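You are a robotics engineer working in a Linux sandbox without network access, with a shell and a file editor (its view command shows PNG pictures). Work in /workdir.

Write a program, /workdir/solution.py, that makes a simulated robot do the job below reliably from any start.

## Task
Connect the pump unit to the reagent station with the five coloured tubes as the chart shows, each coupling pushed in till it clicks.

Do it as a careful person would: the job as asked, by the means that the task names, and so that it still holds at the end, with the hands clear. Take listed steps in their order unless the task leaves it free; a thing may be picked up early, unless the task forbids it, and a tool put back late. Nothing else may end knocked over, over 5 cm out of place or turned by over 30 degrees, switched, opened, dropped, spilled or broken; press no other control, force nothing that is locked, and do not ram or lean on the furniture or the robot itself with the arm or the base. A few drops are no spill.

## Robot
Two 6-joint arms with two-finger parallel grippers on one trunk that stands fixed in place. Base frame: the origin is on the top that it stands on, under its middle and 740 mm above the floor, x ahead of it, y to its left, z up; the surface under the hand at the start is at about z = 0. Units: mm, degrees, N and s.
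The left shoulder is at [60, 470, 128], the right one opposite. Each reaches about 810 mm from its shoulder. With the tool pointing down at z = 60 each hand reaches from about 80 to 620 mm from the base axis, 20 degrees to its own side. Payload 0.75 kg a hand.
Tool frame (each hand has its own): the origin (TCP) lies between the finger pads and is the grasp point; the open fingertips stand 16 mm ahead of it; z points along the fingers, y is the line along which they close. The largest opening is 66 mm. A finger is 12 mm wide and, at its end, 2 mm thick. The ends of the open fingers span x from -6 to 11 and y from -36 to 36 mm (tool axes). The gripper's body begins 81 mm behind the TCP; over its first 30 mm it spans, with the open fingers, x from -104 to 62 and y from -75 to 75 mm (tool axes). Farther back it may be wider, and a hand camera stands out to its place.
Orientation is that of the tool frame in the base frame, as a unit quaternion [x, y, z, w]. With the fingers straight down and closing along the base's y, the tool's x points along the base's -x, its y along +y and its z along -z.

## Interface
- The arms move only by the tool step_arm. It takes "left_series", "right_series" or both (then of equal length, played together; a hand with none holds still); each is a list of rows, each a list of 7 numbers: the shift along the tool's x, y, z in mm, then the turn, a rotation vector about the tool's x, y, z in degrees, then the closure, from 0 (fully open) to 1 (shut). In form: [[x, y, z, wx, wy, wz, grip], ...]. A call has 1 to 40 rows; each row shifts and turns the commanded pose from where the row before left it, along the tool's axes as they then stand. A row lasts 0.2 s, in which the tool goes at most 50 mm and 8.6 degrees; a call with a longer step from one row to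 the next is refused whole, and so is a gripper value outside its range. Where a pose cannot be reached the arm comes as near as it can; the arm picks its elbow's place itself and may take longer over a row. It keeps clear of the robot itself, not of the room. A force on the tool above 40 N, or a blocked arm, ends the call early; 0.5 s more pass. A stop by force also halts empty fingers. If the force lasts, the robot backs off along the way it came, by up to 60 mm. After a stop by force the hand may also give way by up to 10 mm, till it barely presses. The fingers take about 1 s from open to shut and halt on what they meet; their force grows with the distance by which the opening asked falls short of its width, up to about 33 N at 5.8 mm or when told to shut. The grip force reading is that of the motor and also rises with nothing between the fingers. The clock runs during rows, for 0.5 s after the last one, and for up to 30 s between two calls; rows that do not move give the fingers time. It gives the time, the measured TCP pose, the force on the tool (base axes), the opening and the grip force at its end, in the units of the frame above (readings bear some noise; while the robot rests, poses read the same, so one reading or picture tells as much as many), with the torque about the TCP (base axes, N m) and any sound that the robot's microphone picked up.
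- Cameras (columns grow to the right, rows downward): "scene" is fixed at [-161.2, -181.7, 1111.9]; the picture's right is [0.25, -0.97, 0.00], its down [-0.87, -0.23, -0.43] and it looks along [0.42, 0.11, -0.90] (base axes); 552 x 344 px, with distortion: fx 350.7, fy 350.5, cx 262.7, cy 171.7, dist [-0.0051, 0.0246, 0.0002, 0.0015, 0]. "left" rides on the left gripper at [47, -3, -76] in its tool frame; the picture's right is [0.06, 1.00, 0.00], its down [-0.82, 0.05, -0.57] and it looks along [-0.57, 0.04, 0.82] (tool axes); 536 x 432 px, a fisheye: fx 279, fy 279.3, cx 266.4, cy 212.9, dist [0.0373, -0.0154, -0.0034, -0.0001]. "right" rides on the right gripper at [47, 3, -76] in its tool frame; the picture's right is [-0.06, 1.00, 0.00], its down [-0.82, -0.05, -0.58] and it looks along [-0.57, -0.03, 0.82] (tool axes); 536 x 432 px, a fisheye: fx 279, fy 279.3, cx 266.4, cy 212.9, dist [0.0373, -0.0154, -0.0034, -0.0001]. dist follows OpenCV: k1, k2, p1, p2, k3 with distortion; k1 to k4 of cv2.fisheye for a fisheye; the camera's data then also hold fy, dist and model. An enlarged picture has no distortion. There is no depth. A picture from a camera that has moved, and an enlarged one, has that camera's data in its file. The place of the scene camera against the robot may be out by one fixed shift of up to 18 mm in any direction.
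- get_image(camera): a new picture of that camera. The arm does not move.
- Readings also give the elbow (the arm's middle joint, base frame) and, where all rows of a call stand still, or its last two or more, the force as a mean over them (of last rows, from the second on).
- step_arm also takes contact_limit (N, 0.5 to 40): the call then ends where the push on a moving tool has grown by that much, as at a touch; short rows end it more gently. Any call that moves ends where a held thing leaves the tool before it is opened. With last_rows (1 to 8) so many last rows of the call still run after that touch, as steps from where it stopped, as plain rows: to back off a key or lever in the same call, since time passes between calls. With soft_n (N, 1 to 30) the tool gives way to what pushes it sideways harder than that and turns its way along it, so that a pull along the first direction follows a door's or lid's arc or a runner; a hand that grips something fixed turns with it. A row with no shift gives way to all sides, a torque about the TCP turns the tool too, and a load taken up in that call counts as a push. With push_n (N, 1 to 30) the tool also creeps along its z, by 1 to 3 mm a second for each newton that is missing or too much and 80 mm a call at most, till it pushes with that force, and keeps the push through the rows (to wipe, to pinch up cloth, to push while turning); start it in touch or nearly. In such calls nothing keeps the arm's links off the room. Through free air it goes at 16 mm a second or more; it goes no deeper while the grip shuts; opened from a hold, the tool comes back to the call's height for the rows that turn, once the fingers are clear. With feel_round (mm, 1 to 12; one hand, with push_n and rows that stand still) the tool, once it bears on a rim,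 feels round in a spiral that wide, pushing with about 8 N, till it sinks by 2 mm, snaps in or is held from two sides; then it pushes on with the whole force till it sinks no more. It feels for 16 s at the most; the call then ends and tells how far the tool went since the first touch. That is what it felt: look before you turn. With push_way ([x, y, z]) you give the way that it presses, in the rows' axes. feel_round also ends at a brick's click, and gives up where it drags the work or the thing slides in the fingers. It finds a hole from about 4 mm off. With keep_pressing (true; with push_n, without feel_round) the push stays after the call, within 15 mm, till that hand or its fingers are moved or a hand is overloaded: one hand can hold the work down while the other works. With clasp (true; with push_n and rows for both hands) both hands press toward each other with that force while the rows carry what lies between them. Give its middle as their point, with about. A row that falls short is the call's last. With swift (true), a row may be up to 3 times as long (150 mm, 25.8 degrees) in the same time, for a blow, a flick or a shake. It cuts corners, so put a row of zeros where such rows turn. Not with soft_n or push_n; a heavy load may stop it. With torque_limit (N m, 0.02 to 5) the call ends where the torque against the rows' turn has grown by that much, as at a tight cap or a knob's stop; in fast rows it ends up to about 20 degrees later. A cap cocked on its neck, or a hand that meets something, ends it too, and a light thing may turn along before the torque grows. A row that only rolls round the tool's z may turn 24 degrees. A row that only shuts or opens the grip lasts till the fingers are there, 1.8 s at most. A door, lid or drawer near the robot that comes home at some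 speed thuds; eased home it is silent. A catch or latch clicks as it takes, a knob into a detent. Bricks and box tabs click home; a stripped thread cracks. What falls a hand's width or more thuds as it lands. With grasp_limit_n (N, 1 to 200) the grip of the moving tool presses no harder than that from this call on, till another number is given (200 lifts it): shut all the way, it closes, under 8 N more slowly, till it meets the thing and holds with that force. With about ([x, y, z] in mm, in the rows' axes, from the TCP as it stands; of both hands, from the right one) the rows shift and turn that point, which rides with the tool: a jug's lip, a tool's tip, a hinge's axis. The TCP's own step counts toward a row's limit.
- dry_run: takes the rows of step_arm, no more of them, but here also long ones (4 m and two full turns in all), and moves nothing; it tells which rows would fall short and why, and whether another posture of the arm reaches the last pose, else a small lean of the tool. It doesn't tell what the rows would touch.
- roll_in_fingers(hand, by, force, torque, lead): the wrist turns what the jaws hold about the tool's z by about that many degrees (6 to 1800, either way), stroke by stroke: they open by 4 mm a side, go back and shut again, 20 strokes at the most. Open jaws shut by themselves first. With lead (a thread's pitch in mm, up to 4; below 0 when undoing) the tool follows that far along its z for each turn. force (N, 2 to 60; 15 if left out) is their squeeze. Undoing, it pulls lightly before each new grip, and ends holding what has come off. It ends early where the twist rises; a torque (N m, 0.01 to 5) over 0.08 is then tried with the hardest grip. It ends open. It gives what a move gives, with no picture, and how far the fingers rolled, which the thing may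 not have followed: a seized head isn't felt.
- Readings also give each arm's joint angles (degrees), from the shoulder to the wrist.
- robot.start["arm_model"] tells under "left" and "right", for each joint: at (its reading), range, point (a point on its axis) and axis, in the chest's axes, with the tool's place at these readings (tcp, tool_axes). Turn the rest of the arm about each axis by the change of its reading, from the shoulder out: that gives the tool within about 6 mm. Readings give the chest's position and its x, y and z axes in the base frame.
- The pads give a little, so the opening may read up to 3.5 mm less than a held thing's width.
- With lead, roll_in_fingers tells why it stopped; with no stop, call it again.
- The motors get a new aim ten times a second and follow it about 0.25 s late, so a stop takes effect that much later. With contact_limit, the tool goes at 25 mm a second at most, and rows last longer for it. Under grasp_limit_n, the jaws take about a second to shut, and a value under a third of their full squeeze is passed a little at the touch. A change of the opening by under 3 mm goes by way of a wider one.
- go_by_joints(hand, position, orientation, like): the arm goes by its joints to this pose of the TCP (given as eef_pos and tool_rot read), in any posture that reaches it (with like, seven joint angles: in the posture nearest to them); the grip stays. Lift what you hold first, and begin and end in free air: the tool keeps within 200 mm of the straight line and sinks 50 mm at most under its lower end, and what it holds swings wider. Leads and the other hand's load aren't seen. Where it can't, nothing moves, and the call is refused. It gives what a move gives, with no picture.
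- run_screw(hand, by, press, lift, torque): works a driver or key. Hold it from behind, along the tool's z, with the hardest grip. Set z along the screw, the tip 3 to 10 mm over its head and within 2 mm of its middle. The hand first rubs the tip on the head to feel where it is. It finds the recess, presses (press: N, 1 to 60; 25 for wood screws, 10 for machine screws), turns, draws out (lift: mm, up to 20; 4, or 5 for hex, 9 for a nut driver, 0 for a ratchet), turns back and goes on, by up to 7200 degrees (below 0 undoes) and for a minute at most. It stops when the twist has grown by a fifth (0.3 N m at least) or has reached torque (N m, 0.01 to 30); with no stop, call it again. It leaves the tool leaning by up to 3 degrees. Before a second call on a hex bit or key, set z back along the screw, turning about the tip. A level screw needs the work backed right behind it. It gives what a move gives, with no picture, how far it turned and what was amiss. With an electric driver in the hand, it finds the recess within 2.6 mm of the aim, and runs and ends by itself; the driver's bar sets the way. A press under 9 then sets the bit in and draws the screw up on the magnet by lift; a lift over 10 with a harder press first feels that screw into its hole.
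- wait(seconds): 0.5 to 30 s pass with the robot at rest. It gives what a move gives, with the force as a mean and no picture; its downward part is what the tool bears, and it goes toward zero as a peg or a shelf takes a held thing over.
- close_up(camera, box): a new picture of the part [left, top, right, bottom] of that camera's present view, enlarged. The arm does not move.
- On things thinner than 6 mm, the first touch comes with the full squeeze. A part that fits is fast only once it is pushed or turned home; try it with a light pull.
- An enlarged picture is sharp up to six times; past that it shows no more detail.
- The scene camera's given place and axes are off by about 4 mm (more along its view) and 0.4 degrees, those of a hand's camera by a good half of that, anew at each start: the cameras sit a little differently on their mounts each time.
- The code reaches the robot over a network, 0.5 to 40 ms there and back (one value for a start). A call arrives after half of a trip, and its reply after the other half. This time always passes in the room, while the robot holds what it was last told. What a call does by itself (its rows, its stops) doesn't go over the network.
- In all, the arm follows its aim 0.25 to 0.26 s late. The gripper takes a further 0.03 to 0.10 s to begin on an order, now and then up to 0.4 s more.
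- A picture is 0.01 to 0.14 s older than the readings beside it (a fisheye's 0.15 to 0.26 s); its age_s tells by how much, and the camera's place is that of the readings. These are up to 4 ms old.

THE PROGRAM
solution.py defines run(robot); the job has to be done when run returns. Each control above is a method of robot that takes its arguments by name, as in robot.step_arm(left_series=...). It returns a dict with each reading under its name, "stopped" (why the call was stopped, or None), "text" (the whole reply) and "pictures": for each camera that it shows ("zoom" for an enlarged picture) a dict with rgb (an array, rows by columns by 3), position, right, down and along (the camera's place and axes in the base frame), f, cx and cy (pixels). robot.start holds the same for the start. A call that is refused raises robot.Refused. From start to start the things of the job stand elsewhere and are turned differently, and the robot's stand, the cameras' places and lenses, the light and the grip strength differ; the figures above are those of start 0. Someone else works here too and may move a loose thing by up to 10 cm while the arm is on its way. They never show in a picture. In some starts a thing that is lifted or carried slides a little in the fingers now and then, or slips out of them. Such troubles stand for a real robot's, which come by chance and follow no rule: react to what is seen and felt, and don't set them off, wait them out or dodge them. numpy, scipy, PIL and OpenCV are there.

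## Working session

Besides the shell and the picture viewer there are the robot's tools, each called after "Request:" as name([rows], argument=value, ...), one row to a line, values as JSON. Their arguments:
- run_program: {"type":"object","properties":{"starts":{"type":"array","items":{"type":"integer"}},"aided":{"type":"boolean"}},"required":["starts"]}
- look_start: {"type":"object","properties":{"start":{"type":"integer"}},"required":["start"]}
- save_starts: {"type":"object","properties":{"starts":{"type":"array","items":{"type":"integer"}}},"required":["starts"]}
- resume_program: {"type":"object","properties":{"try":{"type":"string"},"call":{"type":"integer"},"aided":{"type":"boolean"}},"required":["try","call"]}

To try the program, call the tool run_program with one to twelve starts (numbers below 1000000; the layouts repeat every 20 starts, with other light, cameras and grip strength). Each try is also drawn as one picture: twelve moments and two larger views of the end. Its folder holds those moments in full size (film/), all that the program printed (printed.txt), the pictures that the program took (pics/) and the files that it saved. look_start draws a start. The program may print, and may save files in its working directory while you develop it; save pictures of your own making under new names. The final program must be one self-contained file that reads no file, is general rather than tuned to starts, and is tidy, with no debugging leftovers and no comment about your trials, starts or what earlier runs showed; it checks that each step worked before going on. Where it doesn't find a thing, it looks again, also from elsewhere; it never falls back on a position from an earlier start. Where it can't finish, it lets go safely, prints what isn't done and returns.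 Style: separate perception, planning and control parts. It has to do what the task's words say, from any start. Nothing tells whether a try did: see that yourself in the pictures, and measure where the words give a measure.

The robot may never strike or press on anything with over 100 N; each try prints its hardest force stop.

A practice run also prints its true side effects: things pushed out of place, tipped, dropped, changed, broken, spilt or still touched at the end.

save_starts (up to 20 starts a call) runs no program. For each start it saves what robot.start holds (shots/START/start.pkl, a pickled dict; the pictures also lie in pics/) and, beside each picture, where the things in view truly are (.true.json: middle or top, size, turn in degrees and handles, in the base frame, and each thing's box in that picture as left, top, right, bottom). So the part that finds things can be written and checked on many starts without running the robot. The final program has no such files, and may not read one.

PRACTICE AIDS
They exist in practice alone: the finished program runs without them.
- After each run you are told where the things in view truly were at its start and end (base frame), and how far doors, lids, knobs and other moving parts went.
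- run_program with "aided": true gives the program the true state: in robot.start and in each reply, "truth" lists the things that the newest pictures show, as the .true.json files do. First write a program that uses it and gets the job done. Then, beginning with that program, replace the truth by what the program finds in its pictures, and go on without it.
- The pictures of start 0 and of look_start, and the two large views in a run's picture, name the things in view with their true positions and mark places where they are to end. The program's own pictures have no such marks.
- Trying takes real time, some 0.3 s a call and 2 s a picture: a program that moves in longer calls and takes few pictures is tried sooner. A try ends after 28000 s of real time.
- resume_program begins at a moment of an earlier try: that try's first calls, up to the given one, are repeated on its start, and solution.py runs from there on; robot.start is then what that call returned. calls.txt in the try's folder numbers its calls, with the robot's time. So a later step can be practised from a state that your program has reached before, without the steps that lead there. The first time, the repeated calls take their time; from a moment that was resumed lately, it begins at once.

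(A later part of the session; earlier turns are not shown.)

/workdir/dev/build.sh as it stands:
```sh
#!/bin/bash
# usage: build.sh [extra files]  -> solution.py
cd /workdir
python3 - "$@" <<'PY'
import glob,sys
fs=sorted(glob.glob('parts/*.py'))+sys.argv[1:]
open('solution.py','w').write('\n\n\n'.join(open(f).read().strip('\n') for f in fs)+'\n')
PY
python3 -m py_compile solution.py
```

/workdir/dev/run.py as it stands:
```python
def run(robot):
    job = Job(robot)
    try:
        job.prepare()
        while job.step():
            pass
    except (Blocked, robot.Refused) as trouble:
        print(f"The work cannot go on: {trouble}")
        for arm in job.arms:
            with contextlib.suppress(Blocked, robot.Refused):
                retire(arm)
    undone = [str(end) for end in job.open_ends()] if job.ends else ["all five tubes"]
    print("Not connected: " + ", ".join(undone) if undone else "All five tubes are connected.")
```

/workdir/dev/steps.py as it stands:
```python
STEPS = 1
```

```bash
cd /workdir; cat parts/20_coupling.py parts/25_fingers.py parts/30_ports.py parts/35_chart.py
```

```text
# ---------------------------------------------------------------- perception: couplings
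# A coupling's frame: origin in the middle of its square body, x toward its white nose, z up.

BODY_HALF = np.array([14.0, 8.0, 8.0])
NOSE_TIP = 28.0
RELIEF_END = -24.0
TUBE_RADIUS = 2.5
LOOSE_SPREAD = (15, 15, 6, 15, 8, 25)
DISTANT_SPREAD = (20, 20, 0.4, 1, 1, 30)
HELD_SPREAD = (5, 1.5, 4, 6, 10, 2)
LEAST_SCORE, SURE_SCORE = 0.55, 0.75


def rounded_box(half, radius):
    ways = np.array([unit(np.array(w, float)) for w in itertools.product(range(3), repeat=3) if any(w)])
    octant = half - radius + radius * ways
    return np.unique(np.vstack([octant * s for s in itertools.product((-1, 1), repeat=3)]).round(2), axis=0)


def lathe(*rings, corners=20):
    a = np.linspace(0, 2 * np.pi, corners, endpoint=False)
    return np.vstack([np.c_[np.full(len(a), x), r * np.cos(a), r * np.sin(a)] for x, r in rings])


BODY = rounded_box(BODY_HALF, 2.75)
RELIEF = lathe((-BODY_HALF[0], 4.3), (RELIEF_END, 3.65))
NOSE = lathe((BODY_HALF[0], 3.0), (NOSE_TIP - 0.5, 3.0), (NOSE_TIP + 0.2, 2.3))
STUB = lathe((RELIEF_END, TUBE_RADIUS), (RELIEF_END - 12, TUBE_RADIUS))
CORES = [lathe((-10, 5), (-3, 5), (3, 5), (10, 5), corners=6), lathe(*((x, 1.5) for x in (-17, -20, -23)), corners=4),
         lathe(*((x, 1) for x in (18, 22, 26)), corners=4)]
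REAR = np.vstack([lathe(*itertools.product((-12, -8, -4), (2.5, 5.5)), corners=8), CORES[1]])


def roll_of(coupling):
    """How far a coupling is rolled from lying flat on one of its four sides (degrees)."""
    return (np.degrees(np.arctan2(coupling.R[2, 1], coupling.R[2, 2])) + 45) % 90 - 45


class CouplingFinder:
    """Finds and fits couplings of one colour in one picture."""

    def __init__(self, view, colour):
        self.view, self.colour, self.hidden = view, colour, finger_hulls(view)
        self.tint, self.white = view.paint.tint(colour), view.paint.whiteness()
        other_tubes = (view.paint.chroma > 0.4) & (self.tint[..., 0] < 0.15)
        self.from_others = cv2.distanceTransform((~other_tubes).astype(np.uint8), cv2.DIST_L2, 3)

    def shown(self, pixels, margin):
        """Which pixels are in the picture and this far from the fingers and from tubes of other colours."""
        if not len(pixels):
            return np.zeros(0, bool)
        return uncovered(pixels, self.hidden, margin) & self.view.shows(pixels, 3) & (sample(self.from_others, pixels) > margin)

    def parts_at(self, pose, whole=False):
        """Field, outline points and normals of body, strain relief and nose; unless whole, only what the picture shows."""
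        view, scale = self.view, self.view.scale_at(pose.p)
        body, relief, nose, stub = (hull_of(view, pose(part)) for part in (BODY, RELIEF, NOSE, STUB))
        from_ahead = pose.inv()(view.pose.p)[0] > BODY_HALF[0]
        parts = []
        for field, part, spacing, covers in ((self.tint, BODY, 0.9, [relief, stub] + [nose] * int(from_ahead)),
                                             (self.tint, RELIEF, 0.6, [body, stub]), (self.white, NOSE, 0.35, [body])):
            points, normals = outline(view, pose, part, spacing * max(scale, 1.5))
            pixels = view.project(pose(points))
            free = uncovered(pixels, covers, 0.5 * scale) & (whole | self.shown(pixels, scale))
            parts.append((field, points[free], normals[free]))
        return parts

    def in_sight(self, pose):
        """The share of a coupling's outline that the picture would show at this pose."""
        shown, whole = (sum(len(points) for _, points, _ in self.parts_at(pose, whole)) for whole in (False, True))
        return shown / max(whole, 1)

    def colouring(self, pose):
        """From -1 to 1 for body, strain relief and nose: how well what shows of each has the colour that it should."""
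        eye, agreements = pose.inv()(self.view.pose.p), []
        for core, sign in zip(CORES, (1, 1, -1)):
            pixels = self.view.project(pose(core))
            shown = self.shown(pixels, 0)
            if core is not CORES[0]:
                sight = core + np.linspace(0, 40, 20)[:, None, None] * unit(eye)
                shown &= ~(np.abs(sight) < BODY_HALF + 1.2).all(-1).any(0)
            agreement = sign * np.clip((sample(self.tint, pixels)[:, 0] - 0.35) / 0.2, -1, 1)
            agreements.append(agreement[shown].sum() / max(shown.sum(), 4))
        return np.array(agreements)

    def likeness(self, pose):
        """A quick measure of how much the picture looks like a coupling at about this pose."""
        scale, score = self.view.scale_at(pose.p), self.colouring(pose) @ (0.1, 0.15, 0.15)
        for (field, points, normals), gap, share in zip(self.parts_at(pose), (2.5, 1.8, 1.6), (1.0, 0.4, 0.5)):
            if len(points):
                score += share * contrast(field, self.view.project(pose(points)), normals, gap * scale)
        return score

    def fit(self, guess, spread, reaches=(5, 3, 2, 1.2, 0.8, 0.6)):
        """The fit from a guess. Its score is the share of the outline that was found, or 0 if the colours are wrong."""
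        rough = fit_outline(self.view, self.parts_at, guess, spread, reaches[:-2])
        fit = fit_outline(self.view, self.parts_at, rough.pose, spread, reaches[-4:])
        body, relief, nose = self.colouring(fit.pose)
        if abs(fit.pose.R[2, 0]) < 0.6 and body > 0.1 and min(relief, nose) > -0.5 and relief + nose > -0.1 and fit.found[0] >= 15:
            share = self.in_sight(fit.pose)
            fit.score = fit.found.sum() / fit.shown.sum() * share / (0.3 + 0.7 * share) - 0.001 * abs(roll_of(fit.pose))
        return fit

    def fits_at(self, place, spread, count):
        """Fits from the likeliest headings at a place, both lying flat and lying on an edge."""
        guesses = [level(*place, heading) for heading in range(0, 360, 20)]
        ranked = sorted(((self.likeness(guess), k) for k, guess in enumerate(guesses)), reverse=True)
        return [self.fit(guesses[k] @ Pose(turn("x", roll)), spread)
                for likeness, k in ranked[:count] if likeness > 0.4 for roll in (0, 40)]

    def patches(self, allowed, least_tint):
        """Allowed places on the table with a patch of this much tint that is about as wide as a coupling, the widest first."""
        depth = cv2.distanceTransform((self.tint[..., 0] > least_tint).astype(np.uint8), cv2.DIST_L2, 5)
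        peaks = np.argwhere((depth > 1.5) & (depth >= cv2.dilate(depth, np.ones((7, 7), np.uint8))))[:, ::-1]
        if not len(peaks):
            return []
        places = self.view.at_height(peaks, BODY_HALF[2])
        radii = depth[peaks[:, 1], peaks[:, 0]] * np.linalg.norm(places - self.view.pose.p, axis=1) / self.view.focal[0]
        keep = (radii > 4.5) & (radii < 16) & self.shown(peaks, 0) & allowed(places)
        return places[keep][np.argsort(-radii[keep])]

    def find(self, allowed, spread, least=SURE_SCORE):
        """All couplings that lie on the table at allowed places and score this well, as fits, the best first.

        A black one merges with the shade round it unless only the darkest part of the picture is taken."""
        fits = []
        for least_tint in (0.9, 0.45, 1.3) if self.colour == "black" else (0.45,):
            tried = []
            for place in self.patches(allowed, least_tint):
                known = any(fit.score > 0.9 and np.linalg.norm(place - fit.pose.p) < 15 for fit in fits)
                if len(tried) < 25 and not known and all(np.linalg.norm(place - other) > 7 for other in tried):
                    tried.append(place)
                    fits += self.fits_at(place, spread, 3)
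        return distinct(fit for fit in fits if fit.score > least and self.is_credible(fit))

    def is_credible(self, fit):
        """Whether a fit lies near the table and, as shadows and lettering are black too, a black one shows its nose."""
        return fit.pose.p[2] < 40 and (self.colour != "black" or (fit.found[2] >= 10 and fit.support[2] > 0.5))

    def near(self, guess, allowed):
        """The pose of the loose coupling that shows best round a guessed pose, or None."""
        def best_of(fits):
            return max(fits, key=lambda f: f.score - 0.002 * np.linalg.norm(f.pose.p - guess.p))

        best = self.fit(guess, LOOSE_SPREAD)
        if best.score < 0.85:
            best = best_of([best, *self.find(allowed, LOOSE_SPREAD, LEAST_SCORE)])
        if best.score < 0.85:
            starts = [level(*best.pose.p, best.pose.heading + swing) @ Pose(turn("x", roll))
                      for swing in (0, 20, -20, 180, 200, 160) for roll in (0, 40)]
            best = best_of([best, *filter(self.is_credible, (self.fit(start, LOOSE_SPREAD) for start in starts))])
        return best.pose if best.score > LEAST_SCORE else None

    def fills(self, pose):
        """Whether the colour fills the rear of a coupling at about this pose, where it stands clear of a port's dark ring."""
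        for dy, dz in itertools.product((0, -3, 3), repeat=2):
            pixels = self.view.project(pose(REAR + (0, dy, dz)))
            tints = sample(self.tint, pixels)[self.shown(pixels, 0), 0]
            if (tints > 0.45).sum() > 0.88 * max(len(tints), len(REAR) / 2):
                return True
        return False

    def in_fingers(self, guess):
        """The pose of a held coupling, which may have slid, tipped or rolled from the guess; or None."""
        best = None
        for roll, slope, x, z in itertools.product((0, 45), (0, -20, 20), (0, -6, 6), (0, -4, 4)):
            fit = self.fit(guess @ Pose(turn("y", slope) @ turn("x", roll), (x, 0, z)), HELD_SPREAD, (3, 2, 1.2, 0.8, 0.6))
            support = fit.found[:2].sum() / max(fit.shown[:2].sum(), 1)
            if fit.score > (best.score + 0.03 if best else 0.4) and support > 0.7:
                best = fit
                if support > 0.88:
                    break
        return best and best.pose


def distinct(fits):
    """The fits without repeats, the best first."""
    kept = []
    for fit in sorted(fits, key=lambda f: -f.score):
        if all(np.linalg.norm(fit.pose.p - other.pose.p) > 20 for other in kept):
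            kept.append(fit)
    return kept
# ---------------------------------------------------------------- perception: the hand's own fingers

FINGER = np.array([[8.5, 0.1, 16], [8.5, 2.1, 16], [-1.2, 0.1, 15.4], [-1.2, 2.1, 15.4],
                   [20, 29, -42.3], [20, 6, -42.3], [-26.7, 7.1, -56.3], [-26.7, 25, -56.3]])
FINGERTIP = np.array([3.85, 0.0, 15.0])


def fingers(opening):
    """The corners of both fingers in the tool's frame."""
    one = FINGER + [0, max(opening, 0) / 2, 0]
    return [one, one * [1, -1, 1]]


def finger_hulls(view):
    return [hull_of(view, view.tool(finger)) for finger in fingers(view.opening)] if view.tool else []


def fingertip_shift(view):
    """How far the fingers stand from where the camera's data put them (tool axes), or None if they do not show."""
    dark = view.paint.darkness()

    def parts_at(pose):
        parts = []
        for finger in fingers(view.opening):
            points, normals = outline(view, pose, finger, 0.6 * view.scale_at(pose.p))
            near_tip = (points[:, 2] > -12) & view.shows(view.project(pose(points)), 5)
            parts.append((dark, points[near_tip], normals[near_tip]))
        return parts

    points, normals = (np.vstack([part[k] for part in parts_at(view.tool)]) for k in (1, 2))
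    shifts = np.array(list(itertools.product(np.arange(-9, 9.1, 1.5), repeat=3)))
    edge = contrast(dark, view.project(view.tool(points + shifts[:, None])), normals, 1.2 * view.scale_at(view.tool.p))
    start = view.tool @ Pose(None, shifts[np.argmax(edge - 0.002 * np.linalg.norm(shifts, axis=1))])
    fit = fit_outline(view, parts_at, start, (3, 3, 3, 0.01, 0.01, 0.01), (3, 2, 1.5, 0.8, 0.8))
    return view.tool.step_to(fit.pose)[:3] if min(fit.support) > 0.7 else None
# ---------------------------------------------------------------- perception: ports
# A unit's frame: origin in its middle port, x into the face, y to the robot's left, z up.

PORT_PITCH = 54.0
PORT_HEIGHT = 60.0
RING = lathe((0, 11.2), corners=60)


def port_place(index):
    """The place of a port in its unit's frame, counted from the left."""
    return np.array([0.0, (2 - index) * PORT_PITCH, 0.0])


def ring_centres(view):
    """Pixels of the middles of all dark grey rings round a darker hole."""
    grey = view.paint.image.mean(2)
    found = []
    for level in np.geomspace(50, 170, 10):
        contours, _ = cv2.findContours((grey < level).astype(np.uint8), cv2.RETR_LIST, cv2.CHAIN_APPROX_NONE)
        for contour in contours:
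            if not 20 < len(contour) < 500:
                continue
            centre, (short, long), angle = cv2.fitEllipse(contour)
            if not 4 < short < 200 or long > 3.6 * short or any(np.hypot(*(f - centre)) < long / 2 for f in found):
                continue
            axes = turn("z", angle)[:2, :2] * [short / 2, long / 2]
            radii = np.linalg.norm((contour[:, 0] - centre) @ np.linalg.inv(axes).T, axis=1)
            if np.abs(radii - 1).mean() * short / 2 > 0.3 + 0.008 * short:
                continue
            a = np.linspace(0, 2 * np.pi, 16, endpoint=False)
            circles = centre + np.array([0.12, 0.7, 1.35])[:, None, None] * (np.c_[np.cos(a), np.sin(a)] @ axes.T)
            hole, ring, face = np.median(sample(grey, circles), axis=1)
            if hole < 0.88 * ring and ring < 0.85 * face and np.median(sample(view.paint.chroma, circles)[1]) < 0.3:
                found.append(np.array(centre))
    return np.array(found).reshape(-1, 2)


def port_rows(points):
    """The poses of units whose five ports are all among the points, the best supported first."""
    guesses = []
        span = a - b
        if abs(np.linalg.norm(span) / PORT_PITCH - 4) < 0.5 and abs(span[0]) < 0.6 * span[1]:
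            hits = np.linalg.norm((points[:, None] - np.linspace(a, b, 5)) / [15, 9, 9], axis=2) < 1
            if hits.any(0).all():
                guesses.append((hits.sum(), level(*(a + b) / 2, np.degrees(np.arctan2(-span[0], span[1])))))
    rows = []
    for _, pose in sorted(guesses, key=lambda guess: -guess[0]):
        if all(np.linalg.norm(pose.p - other.p) > 5 * PORT_PITCH for other in rows):
            rows.append(pose)
    return rows


def refit_port(view, guess, hidden):
    """A port's pose from the edge of its ring, which lies near the guess; None if too little of that edge shows."""
    dark, scale = view.paint.darkness(), view.scale_at(guess.p)

    def parts_at(pose):
        points, normals = outline(view, pose, RING, 0.6 * scale)
        free = uncovered(view.project(pose(points)), hidden, 1.0 * scale)
        return [(dark, points[free], normals[free])]

    _, points, normals = parts_at(guess)[0]
    if len(points) < 18:
        return None
    shifts = np.array([(0, *yz) for yz in itertools.product(np.arange(-9, 9.1, 0.75), repeat=2)])
    edge = contrast(dark, view.project(guess(points + shifts[:, None])), normals, 1.2 * scale)
    hole = contrast(dark, view.project(guess(points * 0.33 + shifts[:, None])), normals, 1.5 * scale)
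    start = guess @ Pose(None, shifts[np.argmax(edge + 0.3 * hole)])
    fit = fit_outline(view, parts_at, start, (2.5, 3, 3, 0.01, 0.01, 0.01), (1.8, 1.2, 0.8))
    return fit.pose if fit.found[0] >= 18 and fit.support[0] > 0.5 else None
# ---------------------------------------------------------------- perception: the chart
# The chart stands behind the pump. Each row has a coloured bar with a port's number before it and a port's name after it.

CHART = Pose(turn("y", 17), (200, 0, 130))
CHART_HALF_WIDTH, CHART_HEIGHT = 240, 280
ON_THE_BARS = {"pump": 90, "station": 0}
LABEL_ROW = (-14, -58)
GRAIN = 2


def flatten(view, plane, lefts, heights):
    """An upright picture of a part of the plane x = 0 of a frame, with GRAIN pixels to the millimetre."""
    y, z = np.meshgrid(np.arange(*lefts, -1 / GRAIN), np.arange(*heights, -1 / GRAIN))
    return sample(view.rgb, view.project(plane(np.stack([0 * y, y, z], -1))))


def ink(rgb):
    """How much darker than the paper round it each pixel is, from 0 to 1."""
    value = cv2.GaussianBlur(rgb.max(2).astype(np.float32), (0, 0), 0.7)
    paper = cv2.morphologyEx(value, cv2.MORPH_CLOSE, np.ones((20 * GRAIN + 1, 20 * GRAIN + 1), np.uint8))
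    return 1 - value / (paper + 1)


def writing_beside(sheet, paint, colour, column, way):
    """The writing next to the colour's bar, which crosses this column; way is -1 for its left end and 1 for its right."""
    tint = paint.tint(colour)[..., 0]
    across = tint[:, column - 20 * GRAIN:column + 20 * GRAIN].min(1)
    ridge = across - np.maximum(np.roll(across, 10 * GRAIN), np.roll(across, -10 * GRAIN))
    row = int(np.argmax(cv2.blur(ridge[:, None], (1, 4 * GRAIN))))
    if ridge[row] < 0.3 or not 20 * GRAIN < row < len(tint) - 20 * GRAIN:
        return None
    along = tint[row - 3 * GRAIN:row + 3 * GRAIN, column::way].max(0)
    end = int(np.argmax(along < 0.4 * across[row]))
    strip = ink(sheet)[row - 19 * GRAIN:row + 19 * GRAIN, column::way][:, end + 3 * GRAIN:]
    marks = strip > 0.5 * np.percentile(strip[:, :40 * GRAIN], 98)
    filled = np.flatnonzero(marks.any(0))
    if len(filled) < 6 * GRAIN:
        return None
    last = filled[np.argmax(np.diff(filled, append=np.inf) > 12 * GRAIN)]
    rows = np.flatnonzero(marks[:, :last + 1].any(1))
    return strip[max(rows[0] - GRAIN, 0):rows[-1] + GRAIN, max(filled[0] - GRAIN, 0):last + GRAIN][:, ::way]


def resemblance(writing, label):
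    """The best correlation of a writing, at any size that fills a good part of the label, with that label."""
    largest = min(np.divide(label.shape, writing.shape))
    sized = (cv2.resize(writing, None, fx=k, fy=k, interpolation=cv2.INTER_AREA) for k in np.geomspace(0.6, 0.98, 14) * largest)
    return max(cv2.matchTemplate(label, template, cv2.TM_CCOEFF_NORMED).max() for template in sized)


def read_chart(name, chart_view, face_view, units):
    """Each colour's port on one unit, found by matching the chart's writing with the ports' labels; None if unclear."""
    sheet = flatten(chart_view, units["pump"] @ CHART, (CHART_HALF_WIDTH, -CHART_HALF_WIDTH), (CHART_HEIGHT, 0))
    column, paint = (CHART_HALF_WIDTH - ON_THE_BARS[name]) * GRAIN, Paint(sheet)
    writings = [writing_beside(sheet, paint, colour, column, -1 if name == "pump" else 1) for colour in COLOURS]
    if any(writing is None for writing in writings):
        return None
    half = 0.55 * PORT_PITCH
    labels = [ink(flatten(face_view, units[name], port_place(k)[1] + np.array([half, -half]), LABEL_ROW)) for k in range(5)]
    scores = np.array([[resemblance(writing, label) for label in labels] for writing in writings])
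    best, second = sorted(itertools.permutations(range(5)), key=lambda order: -scores[range(5), order].sum())[:2]
    clear = np.median(scores[range(5), best]) > 0.7 and (scores[range(5), best] - scores[range(5), second]).sum() > 0.2
    return dict(zip(COLOURS, best)) if clear else None
```

```bash
cd /workdir; cat parts/40_calibration.py parts/50_room.py parts/52_routes.py parts/70_survey.py
```

```text
# ---------------------------------------------------------------- perception: one frame for all cameras

WORK_AREA = np.array([[-60.0, -530.0], [540.0, 530.0]])
ARM_FEET = np.array([[60.0, 470.0], [60.0, -470.0]])
FOOT_RADIUS = 100.0
POLE_RADIUS = 48.0


def on_open_table(points):
    xy = points[..., :2]
    inside = np.all((xy > WORK_AREA[0]) & (xy < WORK_AREA[1]), axis=-1) & (np.linalg.norm(xy, axis=-1) > POLE_RADIUS)
    return inside & (np.linalg.norm(xy[..., None, :] - ARM_FEET, axis=-1).min(-1) > FOOT_RADIUS - 20)


class Sighting:
    """A thing seen by a camera: its place in that camera's axes, and how sure its distance is."""

    def __init__(self, arm, view, thing, local, distance_known):
        self.arm, self.view, self.thing = arm, view, thing
        self.way, self.distance = unit(local), np.linalg.norm(local)
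        self.distance_weight = 1 / (1 + 0.02 * self.distance) if distance_known else 0.0


class Calibration:
    """Finds the joints' offsets, the scene camera's shift and the two units' places from shared sightings."""

    def __init__(self, arms, scene):
        self.arms, self.scene = arms, scene
        self.scene_shift = np.zeros(6)
        self.couplings = {}
        self.units = {}
        self.sightings = []
        self.ring_views = []

    def add_view(self, view, arm=None):
        spread = (20, 20, 15, 3, 3, 30) if arm else DISTANT_SPREAD
        for colour in COLOURS:
            for fit in CouplingFinder(view, colour).find(on_open_table, spread, 0.85)[:2]:
                key = (colour, fit.pose.p[1] > 0)
                self.couplings.setdefault(key, level(*fit.pose.p[:2], BODY_HALF[2], fit.pose.heading))
                self.sightings.append(Sighting(arm, view, key, view.pose.inv()(fit.pose.p), arm is not None))
        if arm:
            self.ring_views.append((arm, view, view.rays(ring_centres(view))))

    def camera(self, arm, view):
        if arm is None:
            return self.scene.nudged(self.scene_shift) @ view.in_lens
        return arm.chain.forward(view.angles + arm.offsets) @ arm.camera @ view.in_lens

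    def place_of(self, thing):
        if thing in self.couplings:
            return self.couplings[thing].p
        return self.units[thing[0]](port_place(thing[1]))

    def pack(self):
        units = [[*pose.p, pose.heading] for pose in self.units.values()]
        couplings = [pose.p[:2] for pose in self.couplings.values()]
        return np.concatenate([self.scene_shift, *(arm.offsets for arm in self.arms), *couplings, *units])

    def unpack(self, x):
        values = iter(x)

        def take(count):
            return np.fromiter(values, float, count)

        self.scene_shift = take(6)
        for arm in self.arms:
            arm.offsets = take(6)
        self.couplings = {key: Pose(pose.R, (*take(2), BODY_HALF[2])) for key, pose in self.couplings.items()}
        self.units = {name: level(*take(4)) for name in self.units}

    def misses(self):
        cameras, misses = {}, []
        for s in self.sightings:
            if id(s.view) not in cameras:
                cameras[id(s.view)] = self.camera(s.arm, s.view).inv()
            local = cameras[id(s.view)](self.place_of(s.thing))
            along = local @ s.way
            across = (local - along * s.way) / (0.6 + 0.003 * s.distance if s.arm else 0.6)
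            misses.append(across + s.way * (along - s.distance) * s.distance_weight)
        return np.reshape(misses, (-1, 3))

    def adjust(self):
        spread = np.r_[10, 10, 10, 0.4, 0.4, 0.4, np.tile([1.5, 1.0, 1.2, 3.5, 2.0, 2.5], len(self.arms))]
        start = self.pack()

        def residuals(x):
            self.unpack(x)
            misses = self.misses()
            damped = misses / (1 + (misses**2).sum(1, keepdims=True) / tolerance**2) ** 0.35
            heights = [(pose.p[2] - PORT_HEIGHT) / 2 for pose in self.units.values()]
            return np.r_[damped.ravel(), heights, x[:len(spread)] / spread, (x - start)[len(spread):] / 100]

        x = start
        for tolerance in (20.0, 2.5):
            x = least_squares(residuals, x, max_nfev=12, diff_step=None, xtol=1e-4).x
        self.unpack(x)

    def find_units(self):
        """Look for two rows of five evenly spaced rings; the left one is the pump's. Tells whether both were found."""
        seen = []
        for arm, view, rays in self.ring_views:
            camera = self.camera(arm, view)
            for ray in rays:
                way = camera.R @ ray
                if way[2] < -0.1:
                    distance = (PORT_HEIGHT - camera.p[2]) / way[2]
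                    seen.append((arm, view, ray * distance, camera.p + way * distance))
        rows = port_rows(np.array([s[3] for s in seen]).reshape(-1, 3))
        if len(rows) < 2:
            return False
        self.units = dict(zip(("pump", "station"), sorted(rows[:2], key=lambda row: -row.p[1])))
        self.sightings = [s for s in self.sightings if s.thing in self.couplings]
        for arm, view, local, place in seen:
            for thing in itertools.product(self.units, range(5)):
                miss = place - self.place_of(thing)
                if abs(miss[1]) < 18 and abs(miss[0]) < 25:
                    self.sightings.append(Sighting(arm, view, thing, local, False))
        return True

    def solve(self):
        """Fit everything to the sightings so far. Tells whether both units were found."""
        self.adjust()
        found = self.find_units()
        self.adjust()
        return found
# ---------------------------------------------------------------- planning: what to keep clear of

SIDE_WALLS = 565.0
NEAREST_FACE = 290.0
UNIT_BOXES = {"pump": [((0, -146, 0), (200, 146, 168)), ((-11, -130, 88), (0, 130, 132)), ((180, -210, 0), (320, 210, 520))],
              "station": [((0, -147, 0), (200, 147, 100)), ((25, -135, 0), (120, 135, 265))]}


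def box_points(low, high, spacing=16.0):
    """Points along the edges of a box."""
    ticks = [np.linspace(a, b, int(np.ceil((b - a) / spacing)) + 1) for a, b in zip(low, high)]
    points = np.array(list(itertools.product(*ticks)))
    return points[((points == low) | (points == high)).sum(1) >= 2]


HAND_BODY = np.vstack([box_points((-20, -75, -106), (20, 75, -80)), box_points((42, -11, -97), (62, 11, -74)),
                       Pose(turn("y", 28), (-86, 0, -118))(box_points((-22, -22, -15), (22, 22, 15)))])


def hand_points(opening):
    """Points on the gripper's hull, in the tool's frame."""
    share = np.linspace(0, 1, 8)[:, None, None]
    edges = [finger[:4] * (1 - share) + finger[[5, 4, 6, 7]] * share for finger in fingers(opening)]
    return np.vstack([HAND_BODY, *(e.reshape(-1, 3) for e in edges)])


class Box:
    def __init__(self, pose, low, high):
        self.half = (np.array(high) - low) / 2
        self.inward = (pose @ Pose(None, low + self.half)).inv()

    def distance(self, points):
        beyond = np.abs(self.inward(points)) - self.half
        return np.linalg.norm(np.maximum(beyond, 0), axis=-1) + np.minimum(beyond.max(-1), 0)


class Room:
    """The fixed things, and the couplings that have been plugged in."""

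    def __init__(self):
        self.units = [Box(Pose(), (NEAREST_FACE, -380, 0), (700, 380, 265))]
        self.plugs = {}

    @property
    def boxes(self):
        return [*self.units, *self.plugs.values()]

    def place_units(self, units):
        self.units = [Box(pose.shifted(-UP * pose.p[2]), *box) for name, pose in units.items() for box in UNIT_BOXES[name]]

    def add_plug(self, port):
        self.plugs[port] = Box(port, (RELIEF_END - BODY_HALF[0], -9, -9), (0, 9, 9))

    def remove_plug(self, port):
        del self.plugs[port]

    def hides(self, points, eye):
        """Which of the points have a box between them and the eye."""
        sight = points + np.linspace(0, 0.45, 60)[:, None, None] * (eye - points)
        return np.min([box.distance(sight) for box in self.boxes], axis=(0, 1)) < 0

    def distance(self, points):
        """How far each point is from the nearest thing other than the table."""
        xy = points[..., :2]
        feet = np.linalg.norm(xy[..., None, :] - ARM_FEET, axis=-1).min(-1) - FOOT_RADIUS
        return np.min([SIDE_WALLS + 8 - np.abs(points[..., 1]), np.linalg.norm(xy, axis=-1) - POLE_RADIUS,
                       np.maximum(feet, points[..., 2] - 130), *(box.distance(points) for box in self.boxes)], axis=0)

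    def clearance(self, chain, q, hand):
        """The least distance of an arm at these joint angles, with these points on its tool, from the room's things."""
        tool, joints, axes = chain.links(q)
        shoulder, elbow, wrist = joints[1], joints[2], joints[4]
        share = np.linspace(0, 1, 7)[:, None]
        middles = np.vstack([elbow + share * (wrist - elbow), wrist + share * 0.4 * (tool.p - wrist)])
        sideways = 45 * abs(axes[1, 1]) + 22 * abs(axes[1, 0])
        upper_arm = SIDE_WALLS + 8 - max(abs(elbow[1]), abs(shoulder[1])) - sideways
        return min(self.distance(tool(hand)).min(), self.distance(middles).min() - 38, upper_arm)
# ---------------------------------------------------------------- planning: ways for an arm

JOINT_MARGIN = 9.0
ROUTE_MARGIN = 10.0
LEASH = 490.0
LEVER = np.array([5.0, 6.0, 5.0, 2.0, 3.0, 1.0])


class Blocked(Exception):
    """A move cannot be made, or was stopped on its way."""


def postures(chain, pose):
    """The joint angles for a pose with the elbow up and the wrist bent down, or None."""
    wrist = pose((0, 0, -200)) - chain.points[0]
    swing = np.sign(chain.axes[0, 2]) * np.degrees(np.arctan2(wrist[1], wrist[0]))
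    for spin in (0, 120, -120):
        q = chain.inverse(pose, (swing, 10, 110, 0, 70, spin))
        if q is not None:
            q = wrap(q)
            if q[4] > 12 and abs(q[3]) < 100 and chain.allows(q, JOINT_MARGIN):
                return q
    return None


def straight(chain, q, pose):
    """Joint angles along the straight line from q to a pose, or None if the arm cannot follow it."""
    start, path = chain.forward(q), [q]
    step = start.step_to(pose)
    count = int(max(1, np.ceil(np.linalg.norm(step[:3]) / 15), np.ceil(np.linalg.norm(step[3:]) / 6)))
    for k in range(1, count + 1):
        q = chain.inverse(start.nudged(step * k / count), q)
        if q is None or not chain.allows(q, JOINT_MARGIN - 3) or np.abs(q - path[-1]).max() > 25:
            return None
        path.append(q)
    return path


def apart(a, b):
    """Roughly how far the arm moves between two sets of joint angles (mm)."""
    return np.linalg.norm((b - a) * LEVER)


def swept(a, b):
    """Joint angles along the even turn of all joints from a to b."""
    return list(np.linspace(a, b, int(np.ceil(apart(a, b) / 18)) + 2))


def join(chain, q, goal, free, stops):
    """A way from q to the goal through free joint angles, over two of the stops at the most; or None."""
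    def leg(a, b):
        for path in (straight(chain, a, chain.forward(b)), swept(a, b)):
            if path and np.abs(path[-1] - b).max() < 1 and all(map(free, path)):
                return path
        return None

    direct = leg(q, goal)
    if direct:
        return direct
    outs, backs = [], []
    for stop in sorted(filter(free, stops()), key=lambda stop: apart(q, stop) + apart(stop, goal)):
        out, back = leg(q, stop), leg(stop, goal)
        if out and back:
            return out + back[1:]
        outs += [out] * bool(out)
        backs += [back] * bool(back)
    for out, back in itertools.product(outs[:8], backs[:8]):
        middle = leg(out[-1], back[0])
        if middle:
            return out + middle[1:] + back[1:]
    return None


def route(room, chain, q, goal, hand, heights, anchor=None):
    """A way from q to the goal's joint angles that is clear of the room and keeps the tool within these heights.

    It comes as close to things as its ends do only near those ends, if that can be helped.
    With an anchor, where the other end of a carried tube is fixed, it also leaves that tube slack."""
    start, end = chain.forward(q), chain.forward(goal)
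    low, high = min(heights[0], start.p[2] - 2, end.p[2] - 2), max(heights[1], start.p[2] + 5, end.p[2] + 5)
    ends = [(at, room.clearance(chain, at, hand) - 1) for at in (q, goal)]
    leash = anchor is not None and max(LEASH, *(np.linalg.norm(pose.p - anchor) + 5 for pose in (start, end)))

    def free(widening, at):
        place = chain.forward(at).p
        slack = anchor is None or np.linalg.norm(place - anchor) < leash
        margin = min(ROUTE_MARGIN, *(room_there + widening * apart(at, there) for there, room_there in ends))
        return slack and low < place[2] < high and room.clearance(chain, at, hand) > margin

    @functools.cache
    def stops():
        places = itertools.product((170, 230, 290, 360), np.sign(chain.points[0, 1]) * np.array([60, 180, 300, 440]),
                                   np.linspace(low + 15, high - 15, 3))
        poses = itertools.product((chain.forward((q + goal) / 2).R, start.R, end.R), places)
        return [stop for stop in (postures(chain, Pose(*pose)) for pose in poses) if stop is not None]

    for widening in (0.1, 0.03, 0.0):
        way = join(chain, q, goal, functools.partial(free, widening), stops)
        if way:
            return way
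    raise Blocked(f"no clear way to {end.p.round()}")
# ---------------------------------------------------------------- skills: getting to know the place

PARK = (300.0, 470.0, 320.0)
LOOKOUTS = [((230, 150, 190), 0, 48), ((225, 50, 120), 20, 35), ((200, 150, 130), 70, 25), ((180, 290, 90), 90, 35)]
MORE_LOOKOUTS = [((230, 80, 170), 0, 48), ((225, 230, 130), 15, 48), ((220, 120, 130), -20, 40)]
CHART_LOOKS = [(14, 0), (19, 25), (10, -25)]
UNIT_OF = {"left": "pump", "right": "station"}


def own_side(arm, position, heading, pitch):
    return hand_pose(np.multiply(position, (1, arm.side, 1)), arm.side * heading, pitch)


def park(arm):
    arm.travel(own_side(arm, PARK, 0, 0), speed=240.0)


def face_view(arm, unit_pose, aside=0):
    """An enlarged picture of a unit's row of ports and of the labels under it."""
    arm.travel(unit_pose @ hand_pose((-80, aside, 100), 0, 36), opening=FULL_OPENING)
    return arm.look(unit_pose([(0, y, z) for y in (-140, 140) for z in (-58, 20)]), 8)


def chart_view(arm, pump, heading):
    """An enlarged picture of the chart; the heading swings the fingers off one of its columns."""
    arm.travel(pump @ hand_pose((-80, 0, 190), heading, 44), opening=FULL_OPENING)
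    return arm.look((pump @ CHART)([(0, y, z) for y in (-CHART_HALF_WIDTH, CHART_HALF_WIDTH) for z in (0, CHART_HEIGHT)]), 4)


def study_chart(arms, units, faces):
    """For each unit, the port that the chart gives each colour. What is unclear is looked at again from elsewhere."""
    chart = {}
    for arm in arms:
        name = UNIT_OF[arm.name]
        for heading, aside in CHART_LOOKS:
            if aside:
                park(arms[0])
                faces[name] = face_view(arm, units[name], aside)
                park(arm)
            chart[name] = read_chart(name, chart_view(arms[0], units["pump"], arm.side * heading), faces[name], units)
            if chart[name]:
                break
        else:
            raise Blocked(f"the chart's column for the {name} could not be read")
    park(arms[0])
    return chart


class Overhead:
    """The fixed scene camera."""

    def __init__(self, robot):
        self.robot = robot
        self.lens = View(robot.start["pictures"]["scene"])
        self.given = self.pose = self.lens.pose

    def look(self, at):
        """A picture enlarged to these points."""
        box = self.lens.box_round(self.lens.project(at, self.pose), 0)
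        view = View(self.robot.close_up(camera="scene", box=box)["pictures"]["zoom"])
        view.in_lens = self.given.inv() @ view.pose
        view.pose = self.pose @ view.in_lens
        return view

    def tiles(self):
        tile = np.array([(0, 0, 0), (310, 0, 0), (0, 380, 0), (310, 380, 0)])
        return [self.look(tile + (x, y, 0)) for x in (-40, 210) for y in (-510, -190, 130)]


def look_round(arm, lookouts, calibration):
    """Take pictures from the lookouts; the fingers in them show how the camera sits on the hand."""
    views = []
    for lookout in lookouts:
        arm.travel(own_side(arm, *lookout))
        views.append(arm.look())
    park(arm)
    shifts = [shift for shift in map(fingertip_shift, views) if shift is not None]
    if shifts:
        arm.camera = arm.camera.shifted(-np.median(shifts, axis=0))
    for view in views:
        view.pose = view.tool @ arm.camera @ view.in_lens
        calibration.add_view(view, arm)


def survey(arms, overhead, room):
    """Look at the table from above and with both hands, and work out where everything truly stands.

    Gives the calibration, and a picture of each unit's face."""
    calibration = Calibration(arms, overhead.given)
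    for arm in arms:
        park(arm)
    for view in overhead.tiles():
        calibration.add_view(view)
    for lookouts in (LOOKOUTS, MORE_LOOKOUTS):
        for arm in arms:
            look_round(arm, lookouts, calibration)
        if calibration.solve():
            break
    else:
        raise Blocked("the two units' ports were not found")
    room.place_units(calibration.units)
    faces = {}
    for arm in arms:
        name = UNIT_OF[arm.name]
        faces[name] = face_view(arm, calibration.units[name])
        calibration.add_view(faces[name], arm)
        park(arm)
    calibration.solve()
    room.place_units(calibration.units)
    overhead.pose = overhead.given.nudged(calibration.scene_shift)
    return calibration, faces
```

```bash
cd /workdir; dev/build.sh dev/run.py; awk 'length>120' solution.py | wc -l; awk 'length>130' solution.py | wc -l; python3 -m pyflakes --version; python3 -m black --version; python3 -m pycodestyle --version; grep -h "^Trouble" runs/028_*/printed.txt | sed 's/.*: //' | cut -c1-90 | sort | uniq -c; cat dev/main.py; cat dev/hook.py | head -60; cat dev/steps.py
```

```text
32
2
      1 it is no longer where the fingers are coming down
      2 it is not to be seen where it lay
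      6 the held thing left the tool; the commanded pose is now the measured one
      1 three grasps have not got it into its port
def run(robot):
    robot = Counted(robot)
    try:
        if 'STATE' in globals(): job = restore(robot)
        else:
            job = Job(robot); job.prepare(); note('job', units=job.units, offsets=[a.offsets for a in job.arms], camera=[a.camera for a in job.arms], ends=[(e.colour, e.arm.name, e.port, e.pose) for e in job.ends])
        for k in range(globals().get('STEPS', 99)):
            checkpoint(robot, job, quiet=True)
            if not job.step(): break
        print('open:', [str(e) for e in job.open_ends()])
    finally:
        dump()
# ---- development hooks
import copy, pickle, os, time, json, io, base64, zlib
np.set_printoptions(precision=1, suppress=True, linewidth=200)
LOG = []
class Counted:
    def __init__(self, robot, calls=0): self.robot, self.calls, self.start, self.Refused = robot, calls, robot.start, robot.Refused
    def __getattr__(self, name):
        def call(**k):
            self.calls += 1; r = getattr(self.robot, name)(**k); self.last = r; return r
        return call
class _P(pickle.Pickler):
    light = False
    def persistent_id(self, o):
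        if isinstance(o, Counted): return 'ROBOT'
        if isinstance(o, type) and o.__module__ == Pose.__module__: return o.__name__
        if self.light and isinstance(o, np.ndarray) and o.dtype == np.uint8 and o.ndim == 3: return 'NONE'
class _U(pickle.Unpickler):
    robot = None
    def persistent_load(self, i): return self.robot if i == 'ROBOT' else None if i == 'NONE' else globals()[i]
def note(kind, **k): LOG.append(dict(kind=kind, **k))
def dump():
    with open('log.pkl', 'wb') as f: _P(f).dump(LOG)
def undump(f): return _U(open(f, 'rb')).load()
def checkpoint(robot, state, name='', quiet=False):
    with open(f'ck_{robot.calls}.pkl', 'wb') as f:
        p = _P(f); p.light = True; p.dump(state)
    if not quiet: print('checkpoint', robot.calls, name)
def restore(robot):
    Arm.adrift = False; End.shifts = 0; Arm.clicks = 0; End.was_missed = False; End.may_hang = False
    u = _U(io.BytesIO(zlib.decompress(base64.b64decode(STATE)))); u.robot = robot; robot.calls = STATE_CALL
    return u.load()
def truth_of(r):
    T = r.get('truth', []); return T['things'] if isinstance(T, dict) else T
_look, _send, _olook = Arm.look, Arm.send, Overhead.look
def look(self, *a, **k):
    v = _look(self, *a, **k); note('view', arm=self.name, view=copy.copy(v), call=self.robot.calls, truth=truth_of(self.robot.last)); return v
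def olook(self, *a, **k):
    v = _olook(self, *a, **k); note('view', arm=None, view=copy.copy(v), call=self.robot.calls, truth=truth_of(self.robot.last)); return v
def send(self, rows, **k):
    try: return _send(self, rows, **k)
    finally:
        r = getattr(self.robot, 'last', None)
        if r and 't' in r: note('send', arm=self.name, rows=len(rows), command=self.command, pose=self.pose, read=self.read, angles=self.angles, t=r['t'],
         text=extra(r), stopped=r.get('stopped'), force=np.array(r[self.name + '_wrist_force']), torque=np.array(r[self.name + '_wrist_torque']), opening=self.opening, closure=self.closure, call=self.robot.calls, sag=self.trim)
Arm.look, Arm.send, Overhead.look = look, send, olook
_ph, _pu, _ho, _rp, _near, _inf = push_home, pick_up, hover_over, refit_port, CouplingFinder.near, CouplingFinder.in_fingers
def push_home(arm, port, held):
    note('push', port=port, held=held); r = _ph(arm, port, held); note('pushed', ok=r[0]); return r
def hover_over(arm, colour, coupling, *a):
    note('pick', arm=arm.name, colour=colour, pose=coupling, call=arm.robot.calls)
    p, g, d = _ho(arm, colour, coupling, *a); note('chosen', grasp=(g.pitch, g.roll, int(g.flipped), g.opening, int(g.along)), direct=d, pose=p); return p, g, d
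def pick_up(arm, *a):
    r = _pu(arm, *a); note('picked', width=arm.opening); return r
def refit_port(*a):
    p = _rp(*a); note('ring' if p else 'noring', pose=p, args=a[1:]); return p
def near(self, guess, allowed):
    p = _near(self, guess, allowed); note('fit' if p else 'nofit', pose=p, args=(self.colour, [guess], (12,))); return p
def in_fingers(self, guess):
    p = _inf(self, guess); note('fit' if p else 'nofit', pose=p, args=(self.colour, [guess], (5,))); return p
CouplingFinder.near, CouplingFinder.in_fingers = near, in_fingers
STEPS = 1
python3.13: No module named pyflakes
python3.13: No module named black
python3.13: No module named pycodestyle
```

```bash
cd /workdir; python3 - <<'E'
import ast,re,collections
s=open('solution.py').read()
t=ast.parse(s)
names=collections.Counter(re.findall(r'[A-Za-z_][A-Za-z_0-9]*',s))
defs=set()
for n in ast.walk(t):
    if isinstance(n,(ast.FunctionDef,ast.ClassDef)): defs.add(n.name)
    if isinstance(n,ast.Name) and isinstance(n.ctx,ast.Store): defs.add(n.id)
    if isinstance(n,ast.Attribute) and isinstance(n.ctx,ast.Store): defs.add(n.attr)
    if isinstance(n,ast.arg): defs.add(n.arg)
print('once:',[d for d in defs if names[d]<2])
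# unused locals/args per function
for f in ast.walk(t):
    if isinstance(f,ast.FunctionDef):
        loads={n.id for n in ast.walk(f) if isinstance(n,ast.Name) and isinstance(n.ctx,ast.Load)}
        stores={n.id for n in ast.walk(f) if isinstance(n,ast.Name) and isinstance(n.ctx,ast.Store)}|{a.arg for a in f.args.args}
        u=stores-loads-{'_','self'}
        if u: print(f.name,u)
top={n.name for n in t.body if isinstance(n,(ast.FunctionDef,ast.ClassDef))}
for f in ast.walk(t):
    if isinstance(f,ast.FunctionDef):
        stores={n.id for n in ast.walk(f) if isinstance(n,ast.Name) and isinstance(n.ctx,ast.Store)}|{a.arg for a in f.args.args}
        if stores&top: print('shadow',f.name,stores&top)
attrs_store={n.attr for n in ast.walk(t) if isinstance(n,ast.Attribute) and isinstance(n.ctx,ast.Store)}
attrs_load={n.attr for n in ast.walk(t) if isinstance(n,ast.Attribute) and isinstance(n.ctx,ast.Load)}
print('attrs never read',attrs_store-attrs_load)
E
grep -n '.\{121,\}' parts/*.py | cut -d: -f1 | uniq -c
```

```text
once: ['__str__', '__matmul__', '__call__']
shadow outline {'run'}
shadow ring_centres {'level'}
shadow read_chart {'chart_view', 'face_view'}
attrs never read set()
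      1 parts/18_outlines.py
      6 parts/20_coupling.py
      4 parts/35_chart.py
      2 parts/50_room.py
      3 parts/54_grasps.py
      3 parts/60_arm.py
      1 parts/70_survey.py
      6 parts/80_handling.py
      6 parts/90_job.py
```

```bash
cd /workdir; grep -n '.\{121,\}' parts/*.py | cut -c7-
```

```text
18_outlines.py:34:            dark = np.log(0.9 * np.minimum(cv2.blur(ground, (61, 61)), 1.2 * np.percentile(self.value, 70)) / (self.value + 5))
20_coupling.py:52:        return uncovered(pixels, self.hidden, margin) & self.view.shows(pixels, 3) & (sample(self.from_others, pixels) > margin)
20_coupling.py:55:        """Field, outline points and normals of body, strain relief and nose; unless whole, only what the picture shows."""
20_coupling.py:99:        if abs(fit.pose.R[2, 0]) < 0.6 and body > 0.1 and min(relief, nose) > -0.5 and relief + nose > -0.1 and fit.found[0] >= 15:
20_coupling.py:112:        """Allowed places on the table with a patch of this much tint that is about as wide as a coupling, the widest first."""
20_coupling.py:155:        """Whether the colour fills the rear of a coupling at about this pose, where it stands clear of a port's dark ring."""
20_coupling.py:167:            fit = self.fit(guess @ Pose(turn("y", slope) @ turn("x", roll), (x, 0, z)), HELD_SPREAD, (3, 2, 1.2, 0.8, 0.6))
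35_chart.py:2:# The chart stands behind the pump. Each row has a coloured bar with a port's number before it and a port's name after it.
35_chart.py:25:    """The writing next to the colour's bar, which crosses this column; way is -1 for its left end and 1 for its right."""
35_chart.py:47:    sized = (cv2.resize(writing, None, fx=k, fy=k, interpolation=cv2.INTER_AREA) for k in np.geomspace(0.6, 0.98, 14) * largest)
35_chart.py:59:    labels = [ink(flatten(face_view, units[name], port_place(k)[1] + np.array([half, -half]), LABEL_ROW)) for k in range(5)]
50_room.py:5:UNIT_BOXES = {"pump": [((0, -146, 0), (200, 146, 168)), ((-11, -130, 88), (0, 130, 132)), ((180, -210, 0), (320, 210, 520))],
50_room.py:49:        self.units = [Box(pose.shifted(-UP * pose.p[2]), *box) for name, pose in units.items() for box in UNIT_BOXES[name]]
54_grasps.py:94:        cost = grasp.cost + 0.3 * max(0.0, askew - 12) + 0.3 * max(0.0, askew - 25) + 6 * sum(map(grasp.is_like, failed))
54_grasps.py:114:    """A place to which this grasp can take a coupling and where it can be grasped for plugging in; else the one below it.
54_grasps.py:122:    moves = sorted(itertools.product(steps, steps, swings), key=lambda m: np.hypot(*m[:2]) + abs(m[2] - share * to_port))
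60_arm.py:33:        self.angles = angles + np.degrees(np.linalg.pinv(self.chain.slopes(angles, rounded).T) @ (self.read.p - rounded))
60_arm.py:47:            reply = self.robot.go_by_joints(hand=self.name, position=self.read.p.tolist(), like=np.insert(self.angles, 2, 0).tolist(),
60_arm.py:88:            lead = np.where(np.abs(stop - before) > 0.08, np.sign(stop - before) * band, np.clip(lead, -0.7 * band, 0.7 * band))
70_survey.py:27:    return arm.look((pump @ CHART)([(0, y, z) for y in (-CHART_HALF_WIDTH, CHART_HALF_WIDTH) for z in (0, CHART_HEIGHT)]), 4)
80_handling.py:37:    """A close look at a loose coupling: its pose, None if it is not there, or the guess if the fingers hide that place."""
80_handling.py:56:    """Look over the table from several places for a loose coupling whose pose is a wanted one. Gives that pose, or None."""
80_handling.py:57:    for x, y, heading, pitch in ((face - 120, 150, 0, 0), (face - 120, 250, 60, -15), (260, 400, 0, -20), (170, 200, 90, 0),
80_handling.py:90:    """Come down on a coupling by sight from above it, grip it and lift it. Tells whether it sits squarely in the fingers."""
80_handling.py:115:    """Grip hard if the coupling sits squarely, and tell whether it does. Held by its edges or with a tube, it would shoot out."""
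80_handling.py:213:    Where the nose meets the face tells how far off the distances in the picture are, and the next aim allows for that."""
90_job.py:36:    """Give the open ends of one tube, left before right, the poses found for its couplings, the surest of which come first."""
90_job.py:58:                        calibration.couplings.get((colour, arm.side > 0))) for arm, name in zip(self.arms, UNIT_OF.values())]
90_job.py:74:                            for fit in CouplingFinder(view, colour).find(in_plain_view(self.room, view), DISTANT_SPREAD))
90_job.py:83:        One that has not been seen is sought before that. Those that are hemmed in by others, or that have given trouble, wait."""
90_job.py:90:            return min(box.distance(end.pose.p) for box in self.room.units) + 25 * grasp.crowding(end.pose, self.others(end))
90_job.py:129:        spot = choose_spot(arm, grasp, arm.pose @ grasp.grip.inv(), end.port, self.others(end), end.anchor, end.shifts % 2)
```

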